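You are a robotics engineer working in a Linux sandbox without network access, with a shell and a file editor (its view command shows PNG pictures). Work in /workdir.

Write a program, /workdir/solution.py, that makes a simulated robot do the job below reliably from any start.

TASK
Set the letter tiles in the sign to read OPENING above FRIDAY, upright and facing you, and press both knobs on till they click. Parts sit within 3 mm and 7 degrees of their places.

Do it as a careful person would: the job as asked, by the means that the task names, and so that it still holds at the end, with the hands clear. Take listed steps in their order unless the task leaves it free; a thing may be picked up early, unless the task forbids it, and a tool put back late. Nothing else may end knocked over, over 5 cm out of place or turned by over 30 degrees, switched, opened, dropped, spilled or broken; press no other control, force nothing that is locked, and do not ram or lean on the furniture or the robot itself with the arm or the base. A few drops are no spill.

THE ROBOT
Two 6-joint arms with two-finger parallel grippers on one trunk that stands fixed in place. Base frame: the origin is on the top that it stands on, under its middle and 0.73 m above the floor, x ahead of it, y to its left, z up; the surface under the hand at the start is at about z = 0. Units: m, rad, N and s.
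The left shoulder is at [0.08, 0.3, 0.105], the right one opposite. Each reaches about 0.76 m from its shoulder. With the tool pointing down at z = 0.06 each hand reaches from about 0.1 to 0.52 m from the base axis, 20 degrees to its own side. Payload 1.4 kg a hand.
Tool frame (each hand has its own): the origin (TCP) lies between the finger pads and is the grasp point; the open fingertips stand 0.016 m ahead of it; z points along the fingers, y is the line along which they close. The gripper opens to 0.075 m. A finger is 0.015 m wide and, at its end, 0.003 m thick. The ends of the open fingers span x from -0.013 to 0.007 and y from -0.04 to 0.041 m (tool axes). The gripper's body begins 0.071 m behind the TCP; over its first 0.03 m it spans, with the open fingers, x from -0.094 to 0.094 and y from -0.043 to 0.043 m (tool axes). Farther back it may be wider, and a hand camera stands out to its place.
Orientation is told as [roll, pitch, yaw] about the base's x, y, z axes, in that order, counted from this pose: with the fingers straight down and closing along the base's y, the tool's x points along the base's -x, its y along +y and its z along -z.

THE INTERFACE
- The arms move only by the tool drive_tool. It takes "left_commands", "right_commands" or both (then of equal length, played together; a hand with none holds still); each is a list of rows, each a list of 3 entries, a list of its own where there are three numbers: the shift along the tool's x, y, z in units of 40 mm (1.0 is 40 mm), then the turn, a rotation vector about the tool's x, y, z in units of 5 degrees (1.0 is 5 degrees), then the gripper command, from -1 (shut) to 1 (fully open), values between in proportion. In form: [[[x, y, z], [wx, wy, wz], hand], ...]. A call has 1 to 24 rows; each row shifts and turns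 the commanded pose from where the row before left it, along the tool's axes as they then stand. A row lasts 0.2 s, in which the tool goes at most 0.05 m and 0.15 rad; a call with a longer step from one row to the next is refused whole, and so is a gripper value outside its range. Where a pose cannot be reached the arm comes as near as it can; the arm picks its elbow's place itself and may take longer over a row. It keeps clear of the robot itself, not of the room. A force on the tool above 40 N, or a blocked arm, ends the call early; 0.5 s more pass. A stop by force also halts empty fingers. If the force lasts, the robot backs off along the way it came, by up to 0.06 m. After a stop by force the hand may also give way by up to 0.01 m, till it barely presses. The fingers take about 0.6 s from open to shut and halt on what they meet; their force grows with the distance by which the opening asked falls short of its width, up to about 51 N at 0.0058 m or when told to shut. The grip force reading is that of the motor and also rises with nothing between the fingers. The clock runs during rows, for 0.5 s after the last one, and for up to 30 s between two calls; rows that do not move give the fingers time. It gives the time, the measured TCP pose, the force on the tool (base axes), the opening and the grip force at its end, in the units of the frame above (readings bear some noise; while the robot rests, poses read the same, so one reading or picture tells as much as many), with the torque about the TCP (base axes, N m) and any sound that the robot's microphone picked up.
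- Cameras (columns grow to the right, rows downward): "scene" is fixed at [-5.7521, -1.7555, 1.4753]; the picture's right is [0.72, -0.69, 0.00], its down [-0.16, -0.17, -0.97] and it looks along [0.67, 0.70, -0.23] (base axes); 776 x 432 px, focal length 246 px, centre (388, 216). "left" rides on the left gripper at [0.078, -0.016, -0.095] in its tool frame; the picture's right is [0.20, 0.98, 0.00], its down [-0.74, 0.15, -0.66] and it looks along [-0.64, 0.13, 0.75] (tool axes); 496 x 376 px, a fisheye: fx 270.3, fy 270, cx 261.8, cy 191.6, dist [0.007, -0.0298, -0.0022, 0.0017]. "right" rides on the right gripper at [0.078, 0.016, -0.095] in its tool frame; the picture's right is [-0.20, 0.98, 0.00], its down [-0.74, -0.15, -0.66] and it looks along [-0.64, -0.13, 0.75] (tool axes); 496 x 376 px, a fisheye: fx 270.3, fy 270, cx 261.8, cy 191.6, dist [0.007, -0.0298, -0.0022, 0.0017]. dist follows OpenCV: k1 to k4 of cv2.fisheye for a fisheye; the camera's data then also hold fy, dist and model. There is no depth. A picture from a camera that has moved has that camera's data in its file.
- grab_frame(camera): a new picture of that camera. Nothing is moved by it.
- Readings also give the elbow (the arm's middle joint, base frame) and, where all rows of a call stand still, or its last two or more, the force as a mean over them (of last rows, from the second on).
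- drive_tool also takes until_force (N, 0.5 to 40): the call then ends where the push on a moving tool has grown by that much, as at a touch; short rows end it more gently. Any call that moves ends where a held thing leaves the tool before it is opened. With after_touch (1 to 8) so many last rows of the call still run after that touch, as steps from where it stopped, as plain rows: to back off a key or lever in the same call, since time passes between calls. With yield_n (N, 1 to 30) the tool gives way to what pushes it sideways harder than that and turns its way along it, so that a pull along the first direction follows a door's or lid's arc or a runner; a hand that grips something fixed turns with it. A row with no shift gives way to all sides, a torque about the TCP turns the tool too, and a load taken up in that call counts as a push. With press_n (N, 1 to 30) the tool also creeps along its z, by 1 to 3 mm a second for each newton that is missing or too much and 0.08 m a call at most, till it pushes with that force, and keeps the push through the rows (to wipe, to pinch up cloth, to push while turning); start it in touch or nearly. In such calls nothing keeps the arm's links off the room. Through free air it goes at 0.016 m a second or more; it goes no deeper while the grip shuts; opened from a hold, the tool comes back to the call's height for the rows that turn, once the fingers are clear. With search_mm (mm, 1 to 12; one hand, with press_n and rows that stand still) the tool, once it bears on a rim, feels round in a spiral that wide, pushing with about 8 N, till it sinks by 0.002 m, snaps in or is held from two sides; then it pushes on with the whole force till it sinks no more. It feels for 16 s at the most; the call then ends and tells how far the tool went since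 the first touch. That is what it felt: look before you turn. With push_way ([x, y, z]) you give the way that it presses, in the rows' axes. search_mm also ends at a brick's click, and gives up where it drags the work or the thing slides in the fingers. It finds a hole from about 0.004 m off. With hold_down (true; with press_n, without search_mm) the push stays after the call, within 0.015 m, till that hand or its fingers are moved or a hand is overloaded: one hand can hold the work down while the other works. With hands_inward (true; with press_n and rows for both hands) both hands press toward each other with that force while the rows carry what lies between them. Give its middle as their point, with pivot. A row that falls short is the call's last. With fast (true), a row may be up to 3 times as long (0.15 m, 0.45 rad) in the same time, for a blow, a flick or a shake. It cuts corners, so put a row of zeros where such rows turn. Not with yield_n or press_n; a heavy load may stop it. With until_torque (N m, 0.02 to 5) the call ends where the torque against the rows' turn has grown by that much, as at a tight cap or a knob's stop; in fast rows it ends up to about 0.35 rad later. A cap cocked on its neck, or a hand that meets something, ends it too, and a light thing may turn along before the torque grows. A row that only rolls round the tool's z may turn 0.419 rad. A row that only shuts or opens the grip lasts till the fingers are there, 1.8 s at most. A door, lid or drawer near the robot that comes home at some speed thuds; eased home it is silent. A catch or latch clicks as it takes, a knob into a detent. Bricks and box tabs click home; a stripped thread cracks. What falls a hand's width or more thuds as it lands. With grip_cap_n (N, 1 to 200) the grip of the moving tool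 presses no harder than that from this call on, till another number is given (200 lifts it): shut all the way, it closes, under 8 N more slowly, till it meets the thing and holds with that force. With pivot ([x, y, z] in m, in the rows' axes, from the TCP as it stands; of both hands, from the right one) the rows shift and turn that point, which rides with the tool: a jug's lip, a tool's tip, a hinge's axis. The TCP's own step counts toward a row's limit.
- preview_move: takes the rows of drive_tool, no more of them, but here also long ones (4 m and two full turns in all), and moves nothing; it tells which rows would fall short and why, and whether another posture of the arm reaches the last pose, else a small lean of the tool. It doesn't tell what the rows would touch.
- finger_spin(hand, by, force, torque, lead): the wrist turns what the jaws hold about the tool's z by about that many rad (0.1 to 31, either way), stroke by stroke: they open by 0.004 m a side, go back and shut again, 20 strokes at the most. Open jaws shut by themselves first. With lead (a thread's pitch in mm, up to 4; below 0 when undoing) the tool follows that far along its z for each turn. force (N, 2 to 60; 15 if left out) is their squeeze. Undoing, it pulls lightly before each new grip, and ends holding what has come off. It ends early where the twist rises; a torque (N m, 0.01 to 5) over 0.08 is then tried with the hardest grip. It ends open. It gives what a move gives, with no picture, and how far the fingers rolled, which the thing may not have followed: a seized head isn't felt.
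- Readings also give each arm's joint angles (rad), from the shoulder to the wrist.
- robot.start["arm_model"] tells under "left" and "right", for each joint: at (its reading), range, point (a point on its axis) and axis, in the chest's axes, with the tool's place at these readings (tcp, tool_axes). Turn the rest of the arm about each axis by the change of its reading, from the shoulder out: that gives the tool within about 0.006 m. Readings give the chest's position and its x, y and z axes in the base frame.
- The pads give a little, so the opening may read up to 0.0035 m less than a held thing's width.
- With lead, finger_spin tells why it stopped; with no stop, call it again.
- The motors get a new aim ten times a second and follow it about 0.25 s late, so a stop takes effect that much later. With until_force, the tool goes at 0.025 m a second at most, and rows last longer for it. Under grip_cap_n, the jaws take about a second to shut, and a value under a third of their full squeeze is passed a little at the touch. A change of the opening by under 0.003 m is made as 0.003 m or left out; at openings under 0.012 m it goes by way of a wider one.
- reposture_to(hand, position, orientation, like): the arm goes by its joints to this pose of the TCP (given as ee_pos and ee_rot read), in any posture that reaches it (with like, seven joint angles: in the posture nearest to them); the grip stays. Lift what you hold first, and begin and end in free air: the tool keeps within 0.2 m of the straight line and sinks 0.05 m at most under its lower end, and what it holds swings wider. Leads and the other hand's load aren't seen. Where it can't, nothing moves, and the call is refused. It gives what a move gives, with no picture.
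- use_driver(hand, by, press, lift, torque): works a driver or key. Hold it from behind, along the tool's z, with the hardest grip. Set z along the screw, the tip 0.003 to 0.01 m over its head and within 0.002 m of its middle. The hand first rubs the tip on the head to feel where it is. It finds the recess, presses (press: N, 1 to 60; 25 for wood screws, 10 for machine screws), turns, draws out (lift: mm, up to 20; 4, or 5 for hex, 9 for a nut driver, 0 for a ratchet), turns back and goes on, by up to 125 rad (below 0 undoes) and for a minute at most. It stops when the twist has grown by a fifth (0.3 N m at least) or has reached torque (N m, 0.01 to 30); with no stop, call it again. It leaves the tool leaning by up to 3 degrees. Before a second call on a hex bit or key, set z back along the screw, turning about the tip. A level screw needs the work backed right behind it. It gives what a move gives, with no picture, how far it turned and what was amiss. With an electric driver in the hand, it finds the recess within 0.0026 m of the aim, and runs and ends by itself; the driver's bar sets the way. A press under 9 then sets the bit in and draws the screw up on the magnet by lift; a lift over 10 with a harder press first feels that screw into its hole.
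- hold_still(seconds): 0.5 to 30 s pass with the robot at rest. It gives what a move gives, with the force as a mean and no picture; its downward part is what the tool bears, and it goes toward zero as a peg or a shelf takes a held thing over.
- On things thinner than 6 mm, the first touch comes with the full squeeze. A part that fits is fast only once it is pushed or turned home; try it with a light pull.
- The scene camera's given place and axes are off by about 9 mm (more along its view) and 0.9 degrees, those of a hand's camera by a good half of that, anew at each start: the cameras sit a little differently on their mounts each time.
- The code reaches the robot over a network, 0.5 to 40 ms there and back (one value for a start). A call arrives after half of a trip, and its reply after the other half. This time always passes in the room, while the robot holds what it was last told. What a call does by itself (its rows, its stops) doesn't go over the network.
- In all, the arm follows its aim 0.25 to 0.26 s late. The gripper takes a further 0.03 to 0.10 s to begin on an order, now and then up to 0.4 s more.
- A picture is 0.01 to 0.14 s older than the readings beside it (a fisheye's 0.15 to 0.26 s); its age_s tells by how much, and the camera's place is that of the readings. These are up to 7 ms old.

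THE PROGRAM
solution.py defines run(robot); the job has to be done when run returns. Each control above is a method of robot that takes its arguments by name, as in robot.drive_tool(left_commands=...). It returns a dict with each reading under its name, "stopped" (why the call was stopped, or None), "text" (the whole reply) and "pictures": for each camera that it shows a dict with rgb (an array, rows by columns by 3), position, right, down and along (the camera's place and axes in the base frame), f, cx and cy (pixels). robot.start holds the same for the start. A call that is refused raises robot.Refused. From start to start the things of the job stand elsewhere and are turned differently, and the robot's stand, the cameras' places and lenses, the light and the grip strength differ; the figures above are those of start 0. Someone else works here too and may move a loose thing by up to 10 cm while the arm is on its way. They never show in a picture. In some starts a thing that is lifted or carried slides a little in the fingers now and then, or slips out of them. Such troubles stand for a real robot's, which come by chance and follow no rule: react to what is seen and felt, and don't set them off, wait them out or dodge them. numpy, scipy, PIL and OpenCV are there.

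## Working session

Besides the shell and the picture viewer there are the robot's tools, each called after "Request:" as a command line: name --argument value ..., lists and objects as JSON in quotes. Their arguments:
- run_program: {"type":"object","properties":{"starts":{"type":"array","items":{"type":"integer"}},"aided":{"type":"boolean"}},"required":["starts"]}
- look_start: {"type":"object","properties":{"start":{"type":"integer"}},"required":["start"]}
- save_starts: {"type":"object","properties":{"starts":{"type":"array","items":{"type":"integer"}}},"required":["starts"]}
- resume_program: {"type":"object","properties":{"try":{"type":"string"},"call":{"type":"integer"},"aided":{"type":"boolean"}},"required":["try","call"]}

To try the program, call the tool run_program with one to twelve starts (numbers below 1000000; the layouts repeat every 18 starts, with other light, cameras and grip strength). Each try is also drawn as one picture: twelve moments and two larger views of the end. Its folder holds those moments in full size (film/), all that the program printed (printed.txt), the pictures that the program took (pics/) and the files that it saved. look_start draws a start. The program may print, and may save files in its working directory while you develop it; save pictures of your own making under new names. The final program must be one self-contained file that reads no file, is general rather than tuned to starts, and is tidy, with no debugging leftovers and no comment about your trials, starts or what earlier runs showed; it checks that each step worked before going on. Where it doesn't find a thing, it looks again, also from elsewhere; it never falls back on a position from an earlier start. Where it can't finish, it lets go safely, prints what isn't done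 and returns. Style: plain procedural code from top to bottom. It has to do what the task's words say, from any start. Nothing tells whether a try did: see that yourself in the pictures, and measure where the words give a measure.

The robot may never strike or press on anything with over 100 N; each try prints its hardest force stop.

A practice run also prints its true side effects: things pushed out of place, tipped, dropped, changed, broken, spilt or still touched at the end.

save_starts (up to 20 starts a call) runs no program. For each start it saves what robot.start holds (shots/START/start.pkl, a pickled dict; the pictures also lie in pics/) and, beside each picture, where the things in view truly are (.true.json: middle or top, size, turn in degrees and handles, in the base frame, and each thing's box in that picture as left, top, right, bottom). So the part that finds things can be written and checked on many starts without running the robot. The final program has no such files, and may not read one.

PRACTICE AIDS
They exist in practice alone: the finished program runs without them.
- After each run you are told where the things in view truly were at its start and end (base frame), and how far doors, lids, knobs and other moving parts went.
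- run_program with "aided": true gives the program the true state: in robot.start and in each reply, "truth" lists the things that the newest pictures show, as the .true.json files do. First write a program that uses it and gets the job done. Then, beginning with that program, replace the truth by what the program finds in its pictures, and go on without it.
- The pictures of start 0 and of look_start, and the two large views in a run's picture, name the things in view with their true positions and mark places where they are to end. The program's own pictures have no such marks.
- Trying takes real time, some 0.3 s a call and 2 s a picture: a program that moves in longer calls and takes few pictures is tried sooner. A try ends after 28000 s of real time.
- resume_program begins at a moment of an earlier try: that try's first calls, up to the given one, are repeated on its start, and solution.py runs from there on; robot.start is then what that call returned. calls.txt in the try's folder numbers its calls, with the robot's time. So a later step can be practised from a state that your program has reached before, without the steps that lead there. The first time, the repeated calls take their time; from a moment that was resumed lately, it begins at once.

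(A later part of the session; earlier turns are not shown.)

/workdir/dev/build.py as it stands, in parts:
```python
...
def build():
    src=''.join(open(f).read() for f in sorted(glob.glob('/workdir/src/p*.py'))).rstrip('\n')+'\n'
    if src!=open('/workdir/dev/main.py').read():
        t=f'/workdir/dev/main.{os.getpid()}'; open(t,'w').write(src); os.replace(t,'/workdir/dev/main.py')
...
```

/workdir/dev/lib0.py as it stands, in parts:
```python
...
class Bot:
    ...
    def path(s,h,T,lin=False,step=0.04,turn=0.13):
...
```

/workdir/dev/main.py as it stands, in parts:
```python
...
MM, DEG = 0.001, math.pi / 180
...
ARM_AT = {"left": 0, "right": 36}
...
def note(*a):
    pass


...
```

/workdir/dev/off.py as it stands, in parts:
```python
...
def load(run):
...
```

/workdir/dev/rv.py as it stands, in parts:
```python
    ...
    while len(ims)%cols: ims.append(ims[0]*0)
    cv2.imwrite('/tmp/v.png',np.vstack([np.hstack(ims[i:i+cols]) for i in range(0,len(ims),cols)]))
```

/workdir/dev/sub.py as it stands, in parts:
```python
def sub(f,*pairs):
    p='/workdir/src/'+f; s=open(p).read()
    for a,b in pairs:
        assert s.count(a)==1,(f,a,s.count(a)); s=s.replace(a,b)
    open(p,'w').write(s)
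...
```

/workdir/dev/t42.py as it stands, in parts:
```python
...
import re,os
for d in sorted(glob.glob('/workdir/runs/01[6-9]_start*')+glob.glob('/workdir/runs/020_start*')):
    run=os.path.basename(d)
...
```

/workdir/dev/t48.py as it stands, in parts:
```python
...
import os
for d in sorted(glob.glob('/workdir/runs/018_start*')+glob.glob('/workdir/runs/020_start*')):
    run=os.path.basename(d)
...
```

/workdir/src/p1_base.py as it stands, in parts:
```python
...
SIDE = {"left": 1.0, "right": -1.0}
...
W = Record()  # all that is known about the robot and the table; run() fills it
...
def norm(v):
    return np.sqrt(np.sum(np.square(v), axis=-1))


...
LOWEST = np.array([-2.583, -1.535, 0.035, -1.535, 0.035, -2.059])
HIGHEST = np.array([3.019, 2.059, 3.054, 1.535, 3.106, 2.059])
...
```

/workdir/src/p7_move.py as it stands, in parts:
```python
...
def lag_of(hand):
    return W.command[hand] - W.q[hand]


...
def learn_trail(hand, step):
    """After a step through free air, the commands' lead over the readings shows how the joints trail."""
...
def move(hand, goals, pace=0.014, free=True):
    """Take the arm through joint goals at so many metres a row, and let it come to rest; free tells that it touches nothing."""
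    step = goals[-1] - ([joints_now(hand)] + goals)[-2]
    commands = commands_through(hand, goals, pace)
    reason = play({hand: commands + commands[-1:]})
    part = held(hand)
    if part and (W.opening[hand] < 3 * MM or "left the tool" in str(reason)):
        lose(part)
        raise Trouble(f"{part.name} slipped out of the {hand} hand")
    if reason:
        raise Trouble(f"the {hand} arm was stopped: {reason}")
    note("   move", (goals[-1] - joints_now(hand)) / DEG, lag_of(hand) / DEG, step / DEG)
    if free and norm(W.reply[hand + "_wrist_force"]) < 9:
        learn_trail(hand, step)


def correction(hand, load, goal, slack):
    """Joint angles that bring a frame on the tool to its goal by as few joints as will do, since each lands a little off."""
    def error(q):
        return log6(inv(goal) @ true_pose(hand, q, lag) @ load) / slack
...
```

```bash
cd /workdir/dev; cat > t49.py <<'EOF'
from rv import *
import os,sys
import main as M
np.set_printoptions(precision=1,suppress=True,linewidth=200)
for run,h in (('018_start126','right'),('020_start139','right'),('020_start144','right')):
    d='/workdir/runs/'+run
    f=open(d+'/looks.pkl','rb'); L=[]
    while True:
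        try: L.append(pickle.load(f))
        except Exception: break
    print(run, L[-1]['state'][ARM_AT[h]:ARM_AT[h]+12]/DEG)
    R=[l for l in L if l['hand']==h and (l['q'][3]+l['lag'][3])>83.5*DEG]
    R.sort(key=lambda l:l['q'][3]+l['lag'][3])
    for l in R[::max(1,len(R)//24)]:
        print(l['n'],l['q']/DEG,l['lag']/DEG,'cmd %.1f'%((l['q'][3]+l['lag'][3])/DEG),'pitch %.1f'%(l['q'][1:4].sum()/DEG-180))
EOF
python3 t49.py | head -90
```

```text
018_start126 [-0.8 -0.2 -0.   5.4 -1.3 -0.4  0.   0.5  0.   1.2 -2.4  0. ]
488 [ -8.9  -1.   95.3  82.5  78.7 -99.5] [ 0.6  0.9 -1.8  1.5 -0.6  0.6] cmd 84.0 pitch -3.2
195 [ 21.9   3.7  98.6  83.2 117.5 113.7] [ 0.6  0.4 -1.1  0.9  1.3  0.8] cmd 84.1 pitch 5.5
74 [ 45.9  22.2  61.6  83.3  84.8 -43.7] [-0.4  0.9 -1.   1.2 -0.6 -0.7] cmd 84.5 pitch -12.9
84 [-30.5  30.9  59.4  82.4  92.4 -93.9] [-0.4  1.6 -1.7  2.5  0.7 -0.4] cmd 84.9 pitch -7.3
130 [-28.9  30.9  60.3  82.3 101.5  88.4] [-0.5  1.3  0.2  2.9 -0.7  0.4] cmd 85.1 pitch -6.6
282 [ 13.9  -0.8  88.8  84.2  81.8 -75.7] [-0.5  0.9 -1.9  1.3 -0.9 -1. ] cmd 85.5 pitch -7.8
515 [49.8 30.7 49.7 82.9 92.2  2.1] [ 0.9  1.3 -1.6  2.7  0.9  0.6] cmd 85.6 pitch -16.7
92 [ 44.5  16.   71.1  84.6  94.6 -45.9] [ 0.5  0.6 -0.6  1.1  0.7  0.5] cmd 85.7 pitch -8.3
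128 [-28.6  30.5  58.4  82.2 102.1  87.6] [-0.5  1.4 -1.3  3.7  0.4 -0.4] cmd 85.9 pitch -8.9
253 [-26.9  31.9  59.4  82.6  82.  -90.5] [-0.3  0.8 -0.4  3.5  0.7 -0.6] cmd 86.2 pitch -6.1
197 [ 23.2  -3.1  91.9  86.4 119.2 115.4] [ 0.5 -1.2 -1.2  0.2  1.1  0.4] cmd 86.6 pitch -4.8
251 [-26.9  31.6  57.1  82.4  81.9 -90.6] [-0.3  1.1 -1.3  4.3  0.7 -0.5] cmd 86.7 pitch -8.9
112 [  0.2  -1.5  89.5  85.8 102.1  89.7] [ 0.7  0.3 -0.7  1.   0.8  0.7] cmd 86.8 pitch -6.2
207 [-24.2  32.3  56.3  81.6 112.4  91.8] [ 0.3  0.9 -1.   5.3  0.6  0.4] cmd 86.9 pitch -9.8
187 [ 19.6  -5.1  93.   86.1 112.8 110.1] [0.4 0.6 0.4 0.8 1.2 0.5] cmd 86.9 pitch -6.0
468 [  -9.8   -3.6   93.    85.9   79.8 -100.2] [ 0.   1.  -2.   1.9 -0.8 -0.4] cmd 87.8 pitch -4.7
020_start139 [-0.3  0.6  0.5  3.3 -0.7  4.5  0.   0.2 -0.7  2.2 -1.3  0. ]
248 [ 20.2   5.2  97.1  83.7 115.1 106.2] [ 0.4  0.4  0.9 -0.1  1.1  0.4] cmd 83.6 pitch 6.0
196 [-17.3  45.8  45.3  82.9 112.   75.5] [ 0.4  1.7 -1.3  0.9  0.8  0.8] cmd 83.8 pitch -6.0
212 [-36.6  55.1  25.6  77.6 107.   56.1] [ 0.1  5.2 -4.6  6.4  0.9  0.3] cmd 83.9 pitch -21.7
153 [ -23.1   46.1   45.2   83.2   90.2 -109. ] [ 0.5  0.7 -1.3  1.1 -0.7  0.4] cmd 84.3 pitch -5.5
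171 [-43.   45.2  43.1  83.6  99.3  50.5] [ 0.5 -1.  -0.4  0.8  0.8  0.8] cmd 84.4 pitch -8.1
166 [ 41.4  19.6  73.3  83.8  89.8 -54.5] [-0.1  1.3 -1.3  0.6 -0.2 -0.3] cmd 84.4 pitch -3.3
115 [ 19.4 -10.8 106.1  85.6 100.5 103.6] [ 0.5 -0.7  0.6 -0.7  0.6  0.8] cmd 84.9 pitch 0.9
326 [ 27.5   0.4  85.9  84.4  93.8 111.1] [ 0.3 -1.   0.5  0.5  0.5  0.3] cmd 84.9 pitch -9.3
190 [-18.2  40.7  45.6  83.9 110.2  74.7] [ 0.6 -1.3 -0.2  1.1  1.  -0.4] cmd 85.0 pitch -9.8
169 [-43.5  47.2  39.2  83.   99.   50.4] [-0.3  1.5 -1.6  2.6  0.6  0.5] cmd 85.6 pitch -10.6
245 [ 19.7  -7.2  94.1  86.4 113.4 105.2] [ 0.7 -1.1  0.8 -0.6  1.   0.4] cmd 85.8 pitch -6.7
255 [ 16.1   2.8  93.5  85.  110.  101.3] [ 0.5  1.2 -1.5  0.9  0.8  0.4] cmd 85.9 pitch 1.3
366 [  -9.2   -4.2   92.2   85.5   80.5 -105.1] [-0.2  0.5 -0.6  0.7 -0.8 -0.8] cmd 86.2 pitch -6.5
156 [ 45.1  13.6  71.8  87.   96.3 -51.1] [ 0.5 -1.1  0.6 -0.7  0.8  0.4] cmd 86.3 pitch -7.7
148 [ -23.7   41.5   44.3   83.5   90.4 -109.4] [-0.   2.1 -2.8  2.9  0.5 -0.3] cmd 86.4 pitch -10.7
188 [-18.5  41.1  42.8  83.4 110.1  75. ] [-0.1  1.7 -1.8  3.3  0.8 -0.4] cmd 86.7 pitch -12.7
178 [  0.9  -3.3  89.5  87.8 101.1  84.7] [ 0.2 -1.1  0.7 -0.7  0.8  0.4] cmd 87.1 pitch -6.1
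020_start144 [-0.7 -0.1 -0.2  5.3 -1.2 -0.3  0.   0.5  0.2  1.2 -2.2  0. ]
189 [ 21.2   3.   98.2  83.4 115.4 112.7] [0.7 0.9 0.7 0.2 1.3 1.1] cmd 83.6 pitch 4.6
82 [-34.3  30.1  59.2  82.9  82.2 -97.6] [-0.3  0.8 -0.4  1.7 -0.6 -0.5] cmd 84.6 pitch -7.8
368 [50.1 30.6 50.1 82.9 92.   1.4] [ 0.3  1.3 -1.3  2.1  0.7 -0.9] cmd 85.0 pitch -16.4
172 [-50.3  39.4  46.3  81.6 100.4  67.8] [-0.5  1.   0.2  3.7  0.5  0.3] cmd 85.3 pitch -12.7
225 [ 17.9   0.4  84.3  84.8  72.7 -71.2] [ 0.1 -1.2  0.5  0.5 -0.5 -0.3] cmd 85.3 pitch -10.5
124 [-28.1  31.1  59.2  82.4 102.1  88.2] [ 0.4 -1.4  0.4  3.   0.8  0.6] cmd 85.4 pitch -7.3
111 [  0.   -5.9  91.2  85.1 101.7  89.5] [ 0.4 -1.1  0.5  0.5  0.8  0.5] cmd 85.6 pitch -9.6
170 [-50.3  38.6  45.2  81.5 100.3  67.3] [-0.5  1.6 -1.8  4.1  0.6  0.6] cmd 85.6 pitch -14.7
71 [ 46.8  21.7  59.   83.6  86.2 -43.1] [-0.3  0.6 -0.6  2.4 -0.4 -0.6] cmd 86.0 pitch -15.7
196 [ 16.8   1.1  94.4  85.4 110.5 107.5] [ 1.   0.9 -1.1  0.8  1.1  1. ] cmd 86.2 pitch 0.9
206 [ 32.5   7.   78.1  84.8  84.2 -57.7] [ 0.6 -1.4  0.7  1.5  0.9  0.7] cmd 86.3 pitch -10.1
91 [ 40.   14.4  69.4  84.3  84.7 -50.1] [ 0.3 -1.3  0.3  2.1  0.5  0.4] cmd 86.4 pitch -12.0
328 [ -10.    -7.9   92.2   85.6   79.6 -100.4] [-0.4  0.7 -0.   0.9 -0.5 -1. ] cmd 86.5 pitch -10.1
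122 [-28.7  31.5  56.9  82.  101.9  87.5] [-0.3  1.1 -1.   4.5  0.8 -0.1] cmd 86.5 pitch -9.6
185 [ 21.6  -8.5  94.4  87.3 114.  112.3] [ 0.5 -1.2  0.6  0.5  1.3  0.5] cmd 87.8 pitch -6.7
```

```bash
cd /workdir/dev; cat > t49.py <<'EOF'
from rv import *
import os,sys,cv2
import main as M
np.set_printoptions(precision=1,suppress=True,linewidth=200)
R=[]
for d in sorted(glob.glob('/workdir/runs/01[6-9]_start*')+glob.glob('/workdir/runs/020_start*')):
    if not os.path.exists(d+'/looks.pkl'): continue
    f=open(d+'/looks.pkl','rb'); L=[]
    while True:
        try: L.append(pickle.load(f))
        except Exception: break
    for l in L:
        e=L[-1]['state'][ARM_AT[l['hand']]:ARM_AT[l['hand']]+36]
        R.append(np.r_[l['q'],l['lag'],e[:6]]/DEG)
R=np.array(R); np.save('/tmp/j3.npy',R)
im=np.full((900,1500,3),255,np.uint8)
for k,(col,x0,x1) in enumerate(((1,-30,70),(2,10,130))):
  for r in R[np.argsort(R[:,9])]:
    y=r[3]+r[15]
    if y<78: continue
    c=(0,0,255) if r[9]>2.4 else (0,160,255) if r[9]>1.7 else (0,150,0) if r[15]>2.5 else (200,100,0)
    cv2.circle(im,(int(750*k+20+(r[col]-x0)/(x1-x0)*700),int(880-(y-78)*55)),3,c,-1)
  for y in range(78,94,2):
    cv2.putText(im,str(y),(750*k,int(880-(y-78)*55)),0,0.5,(0,0,0))
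  for x in range(x0,x1,10):
    cv2.putText(im,str(x),(int(750*k+20+(x-x0)/(x1-x0)*700),895),0,0.5,(0,0,0))
cv2.imwrite('/tmp/v.png',im)
EOF
python3 t49.py
```

```text
(no output)
```

View /tmp/v.png

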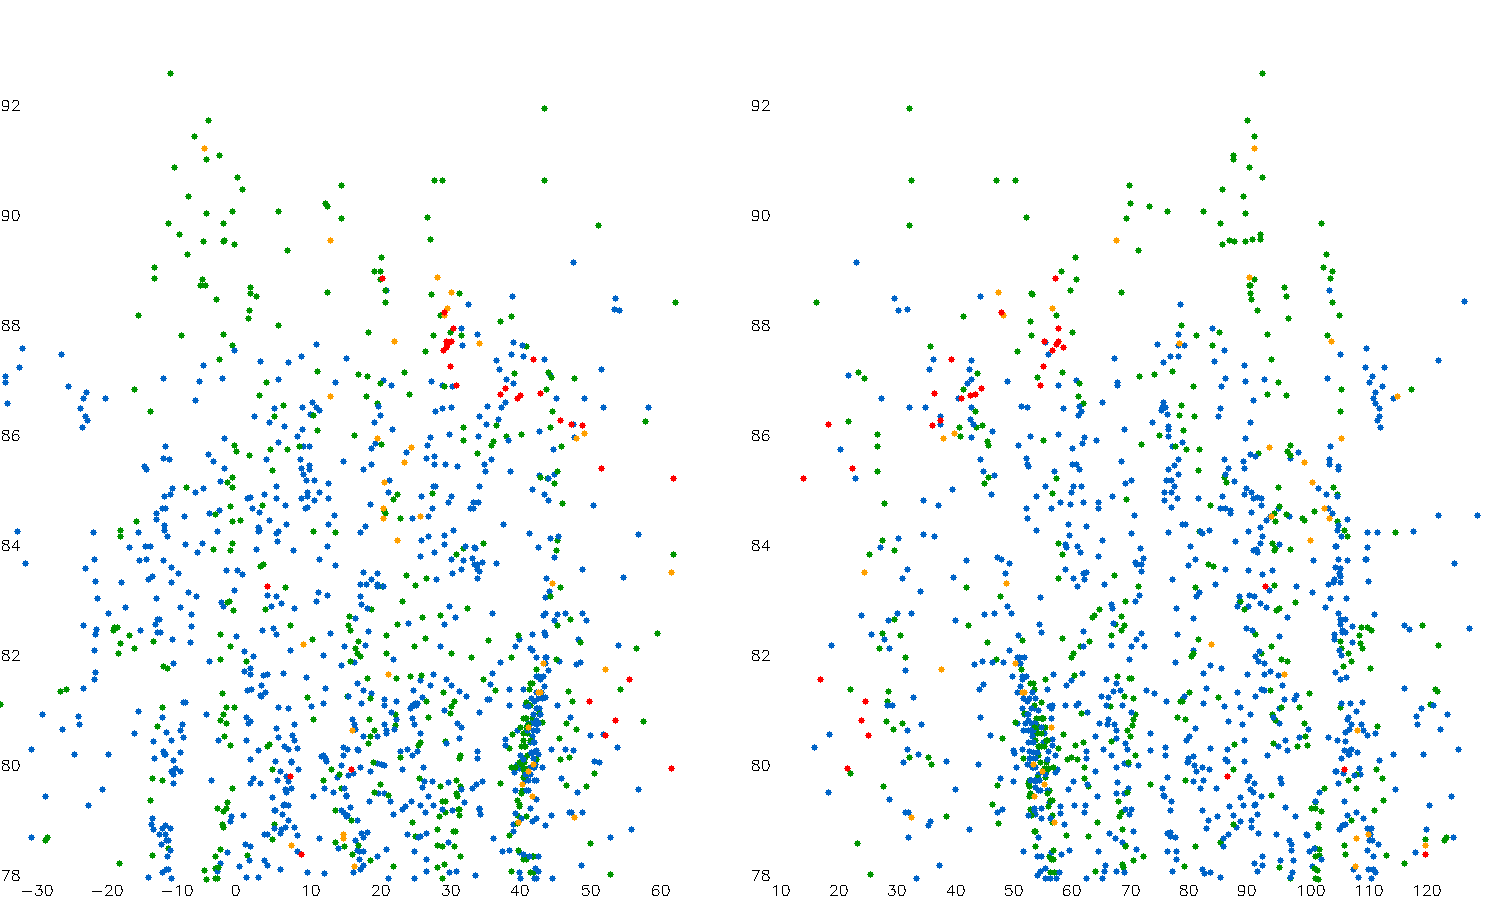

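```bash
cd /workdir; grep -n "spare(" src/*.py; cat src/pz_run.py; cat src/p9k_knobs.py
```

```text
src/p1_base.py:152:def spare(q):
src/p6_room.py:121:            if spare(joints_for(hand, pose)) > slack:
src/p7_move.py:149:        beyond = max(0, min(spare(W.q[hand]), 1.2 * DEG) - spare(W.q[hand] + step)) / (0.1 * DEG)
src/p7_move.py:160:    if spare(q) < -1.5 * DEG:
src/p7_move.py:215:            if min(spare(q) for q in goals[:-1]) < 2 * DEG:
src/p7_move.py:385:                if spare(q) > 4 * DEG and arm_gap(room, hand, q, balls) > 0.025:
src/p8_plan.py:55:                slack = spare(joints_for(hand, poses[1])) / DEG
src/p9k_knobs.py:46:    if spare(joints_for(hand, T)) < 4 * DEG:
src/p9k_knobs.py:57:    return (0.08 * max(0, 5.5 - clear / MM) ** 2 + 0.04 * max(0, 12 - body / MM) + 0.03 * max(0, 12 - spare(joints[0]) / DEG)
src/p9k_knobs.py:68:        if spare(q) > 5 * DEG and spare(joints_for(hand, shift(0, 0, 0.04) @ T)) > 3 * DEG:
src/p9k_knobs.py:70:            cost = 0.06 * max(0, 15 - body / MM) + 0.08 * max(0, 4 - tips / MM) + 0.03 * max(0, 15 - spare(q) / DEG)
# ---------------------------------------------------------------- the job

def attempt(step, *arguments):
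    """Do a step; if it fails, say why and get the hands clear. Tells whether it worked."""
    try:
        step(*arguments)
        return True
    except Trouble as trouble:
        print(f"{trouble}; trying anew")
    for hand in SIDE:
        try:
            withdraw(hand)
        except Trouble as trouble:
            print(trouble)
    return False


def begin(robot):
    vars(W).clear()
    W.robot, W.q, W.opening, W.mount, W.costs, W.merit = robot, {}, {}, {}, {}, {}
    W.parts, W.found, W.doubted, W.adrift, W.misses, W.clicks, W.leaning = [], set(), set(), set(SIDE), [], 0, False
    take_reply(robot.start)
    W.command = {hand: W.q[hand].copy() for hand in SIDE}
    W.grip = {hand: 0.075 for hand in SIDE}
    W.trail = {hand: TRAIL.copy() for hand in SIDE}
    W.trail_cov = {hand: np.array([np.diag(row ** 2) for row in TRAIL_SPREAD]) for hand in SIDE}
    W.tiles, W.knobs = [], [Record(name=f"the {count} knob", shape=KNOB, where="lost", pose=shift(0, 0, 9), failed=[], clicked=False)
                            for count in ("first", "second")]
    reset_filter()
    make_seats()


def take_stock():
    """Find the fixtures, read the tiles in the holders and find the knobs."""
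    rise_from_start()
    pics = survey()
    W.tiles = [Record(name="a spare tile", shape=TILE, where="seated", seat=seat, pose=np.eye(4), slant=0.0, wedged=False,
                      letter=None, votes=0, views=0) for seat in W.seats if seat.fixture != "sign"]
    W.parts = W.tiles + W.knobs
    for knob in W.knobs:
        sight_loose(pics, knob, math.inf)
    for hand in SIDE:
        attempt(inspect, hand)
    give_letters()
    note("letters", "".join(tile.letter or "-" for tile in W.tiles), np.array([np.max(tile.votes / (tile.views + 1e-6)) for tile in W.tiles]))
    for knob in W.knobs:
        if knob.where == "lost":
            attempt(search, knob, pics)


def clear_sign():
    """A knob on or beside the sign would be hard to take once the tiles stand there: move it away first."""
    for knob in W.knobs * 5:
        free_hands()
        if knob.where == "lost" and knob.pose[2, 3] < 1:
            attempt(search, knob)
        if knob.where == "loose" and gap_to_sign(knob.pose[:3, 3]) < 0.045:
            cost, *way = best_shift(knob, 0.06)
            if cost < math.inf:
                attempt(shift_knob, knob, *way)


def free_hands():
    """Put down what a hand still holds after a step that failed: a tile in a free slot, else on the table."""
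    for hand in list(SIDE) * 2:
        part = held(hand)
        for seat in spare_seats(hand, part)[:2] if part and part.shape is TILE else []:
            if held(hand):
                attempt(seat_tile, hand, part, seat)
        if held(hand):
            attempt(lay_aside, hand, part)
    if any(map(held, SIDE)):
        raise Trouble("a hand finds no place for what it holds")


def set_tiles():
    """Carry the tiles to their slots, look the sign over, and straighten those that are wedged."""
    checked = False
    for _ in range(50):
        free_hands()
        for name in sorted(W.doubted):
            attempt(inspect, name)
        tile, seat = next_hop()
        wedged = [tile for tile in W.tiles if is_done(tile) and tile.wedged]
        if tile:
            carry_tile(tile, seat)
        elif wedged:
            attempt(straighten, wedged[0])
        elif checked:
            return
        checked = not (tile or wedged) and attempt(inspect, "sign")


def set_knobs():
    W.costs = {key: cost for key, cost in W.costs.items() if len(key) != 4}
    for _ in range(24):
        free_hands()
        waiting = [knob for knob in W.knobs if not knob.clicked]
        if waiting:
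            attempt(advance_knob, min(waiting, key=lambda knob: best_mounting(knob, knob.pose)[0] if knob.where == "loose" else -1))


def run(robot):
    begin(robot)
    try:
        take_stock()
        clear_sign()
        set_tiles()
        set_knobs()
        set_tiles()
    except Trouble as trouble:
        print(trouble)
    for hand in SIDE:
        attempt(park, hand)
    undone = [f"slot {seat.name} lacks its {seat.letter}" for seat in W.seats[:13] if not (occupant(seat) and is_done(occupant(seat)))]
    undone += [f"{tile.name} is wedged" for tile in W.tiles if is_done(tile) and tile.wedged]
    undone += [f"{knob.name} is not pressed on" for knob in W.knobs if not knob.clicked]
    print("Not done: " + "; ".join(undone) if undone else "The sign is set and both knobs have clicked.")
# ---------------------------------------------------------------- planning the knobs' ways

MOUNT_OPENING = 33 * MM


def finger_tips(opening):
    return np.array([(x, k * (opening / MM / 2 + 2.6), 16) for x in (-5.5, 5.9) for k in (-1, 1)]) * MM


def level_grip(point, height, heading, pitch, lean, opening):
    """The tool's pose for gripping a thing about a point at some height over the table, as deep as the table lets it."""
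    R = rz(heading) @ rx(lean * DEG) @ ry(-pitch * DEG) @ DOWN
    drop = -(finger_tips(opening) + (2 * MM, 0, -16 * MM)) @ R[2]
    depth = min(11 * MM, (height - 1 * MM - drop.max()) / -R[2, 2])
    return frame(R, point) @ shift(2 * MM, 0, depth - 16 * MM), depth


def standing(pose):
    return pose[2, 2] > 0.7


def knob_grip(pose, grip):
    """A grip is (quarter turns from the knob's axis, pitch, lean, play): even quarters take the ball, odd ones both ends.

    Gives the tool's pose, the opening, and how far the fingers reach past the knob's middle.
    """
    quarter, pitch, lean, play = grip
    along = pose[:3, 0] if standing(pose) else pose[:3, 2]
    by_ends = round(quarter) % 2 and not standing(pose)
    opening = 2 * BALL_RADIUS + 12.5 * MM * by_ends + play * MM
    T, depth = level_grip(carry(pose, (0, 0, -6 * MM * by_ends)), BALL_RADIUS + 12 * MM * standing(pose),
                          math.atan2(along[1], along[0]) + quarter * math.pi / 2, pitch, lean, opening)
    return T, opening, depth


def over(hand, T, heights, slack=1 * DEG):
    """Tool poses straight above T."""
    poses = column(hand, T, T[:3, 3], T[:3, 1], heights, slack)
    if not poses:
        raise Trouble(f"the {hand} arm does not reach")
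    return poses


def hold_cost(hand, room, T, balls):
    """How awkward it is to bring the tool down to this pose; inf if it can't be done."""
    if spare(joints_for(hand, T)) < 4 * DEG:
        return math.inf
    poses = column(hand, T, T[:3, 3], T[:3, 1], [0.004, 0.018, 0.034, 0.05])
    if len(poses) < 4 or tilt_between(T, poses[1]) > 5 * DEG:
        return math.inf
    joints = [joints_for(hand, pose) for pose in poses]
    clear = min(arm_gap(room, hand, q, balls) + 0.2 * (pose[2, 3] - T[2, 3]) for q, pose in zip(joints, poses))
    body = min(arm_gap(room, hand, q, balls[balls[:, 2] < -0.06]) for q in joints[:2])
    radius = norm((T[:3, 3] - foot(hand))[:2])
    if clear < -4 * MM or body < 2 * MM:
        return math.inf
    return (0.08 * max(0, 5.5 - clear / MM) ** 2 + 0.04 * max(0, 12 - body / MM) + 0.03 * max(0, 12 - spare(joints[0]) / DEG)
            + 0.01 * tilt_between(T, poses[-1]) / DEG + 6 * max(0, radius - 0.42) + 30 * max(0, 0.16 - radius))


def post_hold(hand, post, grip):
    """The best turn for a knob on this post when the tool is at this pose in the knob's frame: cost and turn."""
    room, balls = obstacles(hand, [part for part in W.parts if part.where == "loose"]), hand_balls(hand, MOUNT_OPENING)
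    trials = []
    for yaw in np.arange(36) * 10 * DEG:
        T = seat_pose(post) @ frame(rz(yaw), (0, 0, 0.002)) @ grip
        q = joints_for(hand, T)
        if spare(q) > 5 * DEG and spare(joints_for(hand, shift(0, 0, 0.04) @ T)) > 3 * DEG:
            body, tips = arm_gap(room, hand, q, balls[balls[:, 2] < -0.02]), gap(room, T, balls)
            cost = 0.06 * max(0, 15 - body / MM) + 0.08 * max(0, 4 - tips / MM) + 0.03 * max(0, 15 - spare(q) / DEG)
            cost += 0.15 * abs(q[5]) + 0.15 * abs(q[4] - math.pi / 2) + 3 * max(0, norm((T[:3, 3] - foot(hand))[:2]) - 0.45)
            trials.append((cost if body > 5 * MM and tips > -3 * MM else math.inf, frame(rz(yaw))))
    return min(trials, key=lambda trial: trial[0], default=(math.inf, None))


def knob_picks(knob, pose, grips):
    """The ways to pick up a knob at this pose, the best first, as (cost, hand, grip)."""
    picks, things = [], world_things(0.04, [knob])
    for hand in SIDE:
        room = obstacles(hand, [knob])
        for grip in grips:
            quarter, pitch, lean, play = grip
            T, opening, depth = knob_grip(pose, grip)
            cost = hold_cost(hand, room, T, hand_balls(hand, opening)) if depth > 4.5 * MM else math.inf
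            if cost < math.inf:
                cost += 0.02 * abs(lean) + 0.02 * max(0, pitch) + 0.05 * (14 - play) + 0.1 * max(0, 8 - depth / MM)
                cost += 0.3 * (round(quarter) % 2) + abs(quarter - round(quarter))
                cost += sum(norm(place - pose[:3, 3]) < 0.02 and tried[:3] == (hand, quarter, pitch) for place, tried in knob.failed)
                seen = [view_quality(hand, shift(0, 0, rise) @ T, carry(pose, KNOB_BALLS[:, :3]), UP, things) > 0 for rise in (0.024, 0.06)]
                picks.append((cost + 2 - 1.5 * seen[0].mean() - 0.5 * seen[1].mean(), hand, grip))
    return sorted(picks, key=lambda pick: pick[0])


def free_posts():
    return [post for post in W.posts if not occupant(post)]


def post_cost(hand, post, pose, grip):
    key = (hand, post.name, grip, standing(pose))
    if key not in W.costs:
        W.costs[key] = post_hold(hand, post, inv(pose) @ knob_grip(pose, grip)[0])[0]
    return W.costs[key]


def best_mounting(knob, pose):
    """The cheapest way from this pose straight onto a post, turning the knob upright on the way: cost, hand, grip, post."""
    grips = [(0, -36, lean, 14) for lean in (0, -10, 10)]
    if standing(pose):
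        grips = [(quarter / 2, pitch, 0, 14) for quarter in range(8) for pitch in (0, 20)]
    return min(((cost + post_cost(hand, post, pose, grip), hand, grip, post)
                for cost, hand, grip in knob_picks(knob, pose, grips)[:6] for post in free_posts()),
               key=lambda trial: trial[0], default=(math.inf, None, None, None))


def free_spots(part):
    """Places on the table, well apart, with room around them and within easy reach."""
    radius = np.hypot(TABLE_POINTS[:, 0] - 0.06, np.abs(TABLE_POINTS[:, 1]) - 0.3)
    clear = clearance(as_room(table_blocks([part])), TABLE_POINTS)
    usable = (on_table(TABLE_POINTS) > 0.8) & (TABLE_POINTS[:, 0] > 0.14) & (radius > 0.16) & (radius < 0.43) & (clear > 0.035)
    spots = []
    for k in np.argsort(0.3 * np.abs(radius - 0.23) - np.minimum(clear, 0.1)):
        if usable[k] and all(norm(TABLE_POINTS[k] - spot) > 0.055 for spot in spots):
            spots.append(TABLE_POINTS[k])
    return spots[:30]


def onward_cost(knob, pose):
    """What it takes to get a knob from this pose onto a post, at once or after one more shift."""
    lying = resting_poses(KNOB, pose[:3, 3])[0]
    hands = [hand for hand in SIDE if any(post_cost(hand, post, lying, (0, -36, 0, 14)) < 1.5 for post in free_posts())]
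    away = min(norm(pose[:3, 3] - foot(hand)) for hand in hands or SIDE)
    return min(best_mounting(knob, pose)[0], 2.5 + 10 * max(0, away - 0.38))


def best_shift(knob, least_gap=0.0):
    """The cheapest way to lay a knob down elsewhere so that it can go on a post from there: cost, hand, grip, new pose."""
    grips = [(quarter, pitch, lean, play) for quarter in (0, 0.8, 1, 1.2, 2, 2.8, 3, 3.2) for pitch in (0, -18, 18, -36, 36)
             for lean in (0, -10, 10, -20, 20) for play in (14, 7)]
    picks = knob_picks(knob, knob.pose, grips)
    picks = [pick for hand in SIDE for pick in [pick for pick in picks if pick[1] == hand][:6]]
    stances = [pose for spot in free_spots(knob) if picks and gap_to_sign(spot) > least_gap
               for pose in resting_poses(KNOB, spot) if standing(pose) == standing(knob.pose)]
    onward = [onward_cost(knob, pose) for pose in stances]
    best, rooms = (math.inf, None, None, None), {hand: obstacles(hand, [knob]) for hand in SIDE}
    for k in np.argsort(onward):
        for cost, hand, grip in picks:
            if cost + onward[k] < best[0]:
                T, opening, _ = knob_grip(stances[k], grip)
                cost += onward[k] + hold_cost(hand, rooms[hand], T, hand_balls(hand, opening + 0.004))
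                best = min(best, (cost, hand, grip, stances[k]), key=lambda trial: trial[0])
    return best


def gap_to_sign(point):
    return clearance(as_room(fixture_blocks("sign")), point[None])[0]


# ---------------------------------------------------------------- carrying knobs

KNOB_SLACK = np.array([3 * DEG, 3 * DEG, 2 * DEG, 2 * MM, 1 * MM, 1 * MM])
PEG_SLACK = np.array([2 * DEG, 2 * DEG, 10 * DEG, 0.6 * MM, 0.6 * MM, 1.5 * MM])
PEG = 12 * MM


def touch_down(hand, T):
    """Lower the tool to about pose T, till it or its load rests on something. Tells whether it does."""
    for depth in np.array([1, 5, 9]) * MM:
        follow(hand, over(hand, T, [-depth], 0), 0.005, False)
        note("  down", depth / MM, (tool_now(hand)[2, 3] - T[2, 3]) / MM, W.reply[hand + "_wrist_force"])
        if W.reply[hand + "_wrist_force"][2] > 4 or tool_now(hand)[2, 3] - T[2, 3] + depth > 5 * MM:
            return True
    return False


def pick_knob(hand, knob, grip):
    """Take a loose knob, looking at it again on the way down."""
    def grip_poses(heights):
        return over(hand, knob_grip(knob.pose, grip)[0], heights)

    def offset(height):
        return log6(inv(grip_poses([height])[0]) @ tool_now(hand))

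    def check(radius, needed=True):
        before = knob.pose
        if not sight_loose([look(hand)], knob, 0.16 if needed else 0.03):
            quality = view_quality(hand, tool_now(hand), carry(before, KNOB_BALLS[:, :3]), UP, world_things(opening, [knob]))
            if not needed or quality.min() == 0:
                return
            knob.where = "lost"
            raise Trouble(f"{knob.name} is not where it was")
        if standing(knob.pose):
            knob.pose[:3, :3] = before[:3, :3] if standing(before) else np.eye(3)
        if norm(knob.pose[:3, 3] - before[:3, 3]) > radius or knob.pose[:3, 2] @ before[:3, 2] < math.cos(15 * DEG):
            raise Trouble(f"{knob.name} lies otherwise than thought")

    park(OTHER[hand])
    W.grip[hand] = opening = knob_grip(knob.pose, grip)[1]
    knob.failed.append((knob.pose[:3, 3], (hand,) + grip))
    travel(hand, joints_or_trouble(hand, grip_poses(rise_heights(0, 0.06))[-1]))
    check(0.015)
    follow(hand, grip_poses(rise_heights(0.026, 0.045))[::-1])
    check(0.008)
    if abs(offset(0.026)[4]) > (grip[3] / 2 - 3) * MM:
        nudge(hand, np.eye(4), grip_poses([0.026])[0], KNOB_SLACK)
    follow(hand, grip_poses([0.006, 0.015])[::-1], 0.008, False)
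    if W.reply[hand + "_wrist_force"][2] > 4 or touch_down(hand, grip_poses([0])[0]):
        learn_height(hand, finger_tips(opening), floor_at(knob.pose[:3, 3]))
    check(0.015, False)
    for _ in range(3):
        note("pick knob", offset(0) / ([DEG] * 3 + [MM] * 3))
        if (np.abs(offset(0)) < 1.7 * KNOB_SLACK).all() or offset(0)[5] < -9 * MM:
            break
        nudge(hand, np.eye(4), grip_poses([0])[0], KNOB_SLACK, False)
    if offset(0)[5] > -6 * MM:
        set_grip(hand, SHUT)
    note("gripped", W.opening[hand] / MM)
    if abs(W.opening[hand] + 1 * MM - opening + grip[3] * MM) > 3.5 * MM:
        set_grip(hand, opening)
        raise Trouble(f"{knob.name} is not gripped")
    knob.failed.pop()
    knob.pose = inv(tool_now(hand)) @ knob.pose
    knob.pose[1, 3] = 0 if abs(knob.pose[1, 2]) < 0.7 else math.copysign(6 * MM, knob.pose[1, 2])
    knob.gripped, knob.where = knob.pose, hand
    follow(hand, over(hand, tool_now(hand), rise_heights(0.012, 0.06), 0))
    pic = look(hand)
    note("held", log6(inv(knob.gripped) @ knob.pose)[:3] / DEG, knob.pose[:3, 3] / MM, pic.held.good, pic.held.count, *pic.note)
    knob.gripped = knob.pose


def lay_down(hand, part, T):
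    """Put what the hand holds down on the table, with the tool about at pose T."""
    def height(tool):
        return carry(tool @ part.pose, np.concatenate([piece.points for piece in part.shape]))[:, 2].min()

    travel(hand, joints_or_trouble(hand, over(hand, T, rise_heights(0, 0.05), 0)[-1]))
    look(hand)
    T = shift(0, 0, -height(T)) @ T
    follow(hand, over(hand, T, rise_heights(0.008, 0.035), 0)[::-1])
    touch_down(hand, T)
    ease(hand)
    part.pose, part.where = tool_now(hand) @ part.pose, "loose"
    set_grip(hand, W.opening[hand] + 12 * MM)
    follow(hand, over(hand, tool_now(hand), rise_heights(0.012, 0.06), 0))
    if not sight_loose([look(hand)], part):
        part.where = "lost"


def lay_aside(hand, part):
    """Put what the hand holds down at any free place that it reaches."""
    room, balls = obstacles(hand), hand_balls(hand, W.opening[hand] + 12 * MM)
    stances = [pose @ inv(part.pose) for spot in free_spots(part) for pose in resting_poses(part.shape, spot)]
    stances += [tool_pose(spot + 0.02 * UP, heading) for spot in free_spots(part) for heading in np.arange(-90, 91, 45) * DEG]
    costs = [hold_cost(hand, room, T, balls) + 2 * (k >= len(stances) - 5 * len(free_spots(part))) for k, T in enumerate(stances)]
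    if min(costs, default=math.inf) == math.inf:
        raise Trouble(f"there is no place for {part.name}")
    lay_down(hand, part, stances[np.argmin(costs)])


def sight_mounted(pic, knob):
    """Whether the picture shows a knob on its post."""
    M = inv(pic.camera) @ seat_pose(knob.seat)
    seen = fit(pic, KNOB, M, spread(1.5, np.array([1.5, 1.5, 3])), scenery(pic, [knob]), 8)
    note("mounted", log6(inv(M) @ seen.M)[3:] / MM, seen.good, seen.count, seen.support, overlap(pic, knob, seen.M))
    return seen.good > 0.45 or overlap(pic, knob, seen.M) > 0.6


def mount_knob(hand, knob, post):
    """Slip the knob in the hand over the peg of a post, and let go."""
    def goal(height, aside):
        return seat_pose(post) @ shift(*aside, height) @ turn

    def offset():
        return carry(inv(seat_pose(post)) @ tool_now(hand) @ knob.pose, (0, 0, -COLLAR_END)) + COLLAR_END * UP

    def aim(height, aside, free=True):
        nudge(hand, knob.pose @ shift(0, 0, -COLLAR_END), goal(height, aside) @ shift(0, 0, -COLLAR_END), PEG_SLACK, free)
        note("  aimed", height / MM, offset() / MM, W.reply[hand + "_wrist_force"])

    cost, turn = post_hold(hand, post, inv(knob.pose))
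    if cost == math.inf:
        raise Trouble(f"the {hand} arm does not reach {post.name}")
    travel(hand, joints_or_trouble(hand, goal(0.04, (0, 0)) @ inv(knob.pose)))
    look_at(hand, "sign")
    note("above", offset() / MM)
    ahead = unit(((turn @ inv(knob.pose))[:2, 2]))
    for along, across in ((0, 0), (0, 0), (2.5, 0), (-2.5, 0), (0, 2), (0, -2), (4.5, 0), (-4.5, 0)):
        aside = (along * ahead + across * ahead[::-1] * (-1, 1)) * MM
        aim(PEG + 12 * MM, aside)
        if norm(offset()[:2] - aside) > 5 * MM:
            aim(PEG + 10 * MM, aside)
        pic = look_at(hand, "sign")
        note("near", offset() / MM, pic.held.good, pic.held.support, pic.fits["sign"].good, *pic.note)
        for _ in range(4):
            if norm(offset()[:2] - aside) < 1.2 * MM and offset()[2] < PEG + 6 * MM:
                break
            aim(PEG + 4 * MM, aside)
        aim(PEG - 7 * MM, aside, False)
        aim(0, aside, False)
        look(hand)
        note("down", offset() / MM)
        if offset()[2] < PEG / 2 and norm(offset()[:2]) < 7 * MM:
            break
    else:
        raise Trouble(f"{knob.name} does not go onto {post.name}")
    knob.where, knob.seat, knob.pose = "seated", post, np.eye(4)
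    set_grip(hand, MOUNT_OPENING)
    follow(hand, over(hand, tool_now(hand), [0.012, 0.025, 0.04], 0))
    sight_mounted(look(hand), knob)


def press_knob(knob):
    """Press a knob home with the tips of the nearly shut fingers, till it clicks."""
    def press_pose(heading, pitch, height):
        return tool_pose(seat_pose(knob.seat)[:3, 3] + height * UP, heading, pitch) @ shift(0, 0, -0.029)

    trials = []
    for hand in SIDE:
        room, balls = obstacles(hand, [knob]), hand_balls(hand, 0.008)
        radial = math.atan2(*(seat_pose(knob.seat)[:3, 3] - foot(hand))[1::-1])
        for aside, pitch in itertools.product(np.arange(-60, 61, 30) * DEG, np.arange(5, 36, 5) * DEG):
            joints = [joints_for(hand, press_pose(radial + aside, pitch, height)) for height in (0, 0.025)]
            if min(map(spare, joints)) > 3 * DEG and arm_gap(room, hand, joints[0], balls) > 8 * MM:
                trials.append((abs(pitch - 7 * DEG) + 0.1 * abs(aside), hand, (radial + aside, pitch)))
    if not trials:
        raise Trouble(f"neither arm reaches {knob.seat.name}")
    _, hand, way = min(trials)
    park(OTHER[hand])
    W.grip[hand] = 0.008
    travel(hand, joints_or_trouble(hand, press_pose(*way, 0.025)))
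    for force in (24, 30):
        if not sight_mounted(look_at(hand, "sign"), knob):
            knob.pose, knob.where = seat_pose(knob.seat), "lost"
            raise Trouble(f"{knob.name} is not on {knob.seat.name}")
        for _ in range(4):
            nudge(hand, np.eye(4), press_pose(*way, 0.007), GRIP_SLACK * (1, 1, 3, 0.5, 1, 1))
            if norm((inv(press_pose(*way, 0.007)) @ tool_now(hand))[:3, 3] * (1, 1, 0.5)) < 2 * MM:
                break
        nudge(hand, np.eye(4), press_pose(*way, -0.002), GRIP_SLACK * (1, 1, 3, 0.5, 1, 1), False)
        note("tips", (inv(press_pose(*way, 0)) @ tool_now(hand))[:3, 3] / MM, W.reply[hand + "_wrist_force"], np.array(way) / DEG)
        play({hand: [W.command[hand]] * 12}, press_n=force)
        note("pressed", (inv(press_pose(*way, 0)) @ tool_now(hand))[:3, 3] / MM, W.reply[hand + "_wrist_force"])
        knob.clicked = W.clicks > sum(other.clicked for other in W.knobs)
        W.command[hand] = W.q[hand].copy()
        follow(hand, over(hand, tool_now(hand), [0.015, 0.03, 0.045], 0), free=False)
        W.adrift.add(hand)
        resync(hand)
        follow(hand, [press_pose(*way, height) for height in (0.012, 0.03)])
        if knob.clicked:
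            return
    raise Trouble(f"{knob.name} does not click")


def shift_knob(knob, hand, grip, pose):
    print(f"{knob.name}: to a better place with the {hand} hand")
    note(str(grip), pose[:3, 3] / MM)
    pick_knob(hand, knob, grip)
    lay_down(hand, knob, knob_grip(pose, grip)[0])


def advance_knob(knob):
    """Do the next thing that a knob needs: find it, shift it, put it on a post or press it."""
    if knob.where == "lost":
        search(knob)
    elif knob.where == "seated":
        press_knob(knob)
    else:
        cost, hand, grip, post = best_mounting(knob, knob.pose)
        shifting = best_shift(knob) if cost > 1 else (math.inf,)
        note("costs", cost, shifting[0])
        if shifting[0] + 0.6 < cost:
            shift_knob(knob, *shifting[1:])
        elif cost < math.inf:
            print(f"{knob.name}: to {post.name} with the {hand} hand")
            pick_knob(hand, knob, grip)
            mount_knob(hand, knob, post)
        else:
            knob.where = "lost"
            raise Trouble(f"there is no way to take {knob.name}")
```

```bash
cd /workdir/dev; cat > e.py <<'EOF'
from sub import *
import re,glob
for f in glob.glob('/workdir/src/p*.py'):
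    s=open(f).read()
    s=re.sub(r'(?<![_a-z])spare\((?!q\):)', 'spare(hand, ', s)
    s=s.replace("min(map(spare, joints))","min(spare(hand, q) for q in joints)")
    open(f,'w').write(s)
sub('p1_base.py',('''def spare(q):
    """How far the joints are from their limits, and from folding the hand onto the shoulder."""
    if q is None:
        return -1.0
    return min((q - LOWEST).min(), (HIGHEST - q).min(), q[2] - 14 * DEG, q[1] + 55 * DEG)
''','''def wrist_bend(q):
    """A wrist may stop short of its stated range, and the sooner the farther the arm is stretched out."""
    return q[3] + 0.2 * q[1]


def spare(hand, q):
    """How far the joints are from their limits, and from folding the hand onto the shoulder."""
    if q is None:
        return -1.0
    return min((q - LOWEST).min(), (HIGHEST - q).min(), q[2] - 14 * DEG, q[1] + 55 * DEG, W.wrist_stop[hand] - wrist_bend(q))
'''))
sub('p7_move.py',('''    if free and norm(W.reply[hand + "_wrist_force"]) < 9:
        learn_trail(hand, step)
''','''    if free and norm(W.reply[hand + "_wrist_force"]) < 9:
        if W.q[hand][3] > 76 * DEG and lag_of(hand)[3] > 2.4 * DEG:
            W.wrist_stop[hand] = min(W.wrist_stop[hand], wrist_bend(W.q[hand]) + 1 * DEG)
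            note("wrist stop", hand, W.q[hand] / DEG, lag_of(hand) / DEG)
        else:
            learn_trail(hand, step)
'''))
sub('pz_run.py',('''    W.trail = {hand''','''    W.wrist_stop = {hand: math.inf for hand in SIDE}
    W.trail = {hand'''))
EOF
cat sub.py; python3 e.py; grep -n "spare(" ../src/*.py
```

```text
def sub(f,*pairs):
    p='/workdir/src/'+f; s=open(p).read()
    for a,b in pairs:
        assert s.count(a)==1,(f,a,s.count(a)); s=s.replace(a,b)
    open(p,'w').write(s)
def cut(f,first,last,new):
    p='/workdir/src/'+f; s=open(p).read()
    a=s.index(first); b=s.index(last,a+1) if last else len(s)
    open(p,'w').write(s[:a]+new+s[b:])
../src/p1_base.py:157:def spare(hand, q):
../src/p6_room.py:121:            if spare(hand, joints_for(hand, pose)) > slack:
../src/p7_move.py:153:        beyond = max(0, min(spare(hand, W.q[hand]), 1.2 * DEG) - spare(hand, W.q[hand] + step)) / (0.1 * DEG)
../src/p7_move.py:164:    if spare(hand, q) < -1.5 * DEG:
../src/p7_move.py:219:            if min(spare(hand, q) for q in goals[:-1]) < 2 * DEG:
../src/p7_move.py:389:                if spare(hand, q) > 4 * DEG and arm_gap(room, hand, q, balls) > 0.025:
../src/p8_plan.py:55:                slack = spare(hand, joints_for(hand, poses[1])) / DEG
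../src/p9k_knobs.py:46:    if spare(hand, joints_for(hand, T)) < 4 * DEG:
../src/p9k_knobs.py:57:    return (0.08 * max(0, 5.5 - clear / MM) ** 2 + 0.04 * max(0, 12 - body / MM) + 0.03 * max(0, 12 - spare(hand, joints[0]) / DEG)
../src/p9k_knobs.py:68:        if spare(hand, q) > 5 * DEG and spare(hand, joints_for(hand, shift(0, 0, 0.04) @ T)) > 3 * DEG:
../src/p9k_knobs.py:70:            cost = 0.06 * max(0, 15 - body / MM) + 0.08 * max(0, 4 - tips / MM) + 0.03 * max(0, 15 - spare(hand, q) / DEG)
../src/p9k_knobs.py:322:            if min(spare(hand, q) for q in joints) > 3 * DEG and arm_gap(room, hand, joints[0], balls) > 8 * MM:
```

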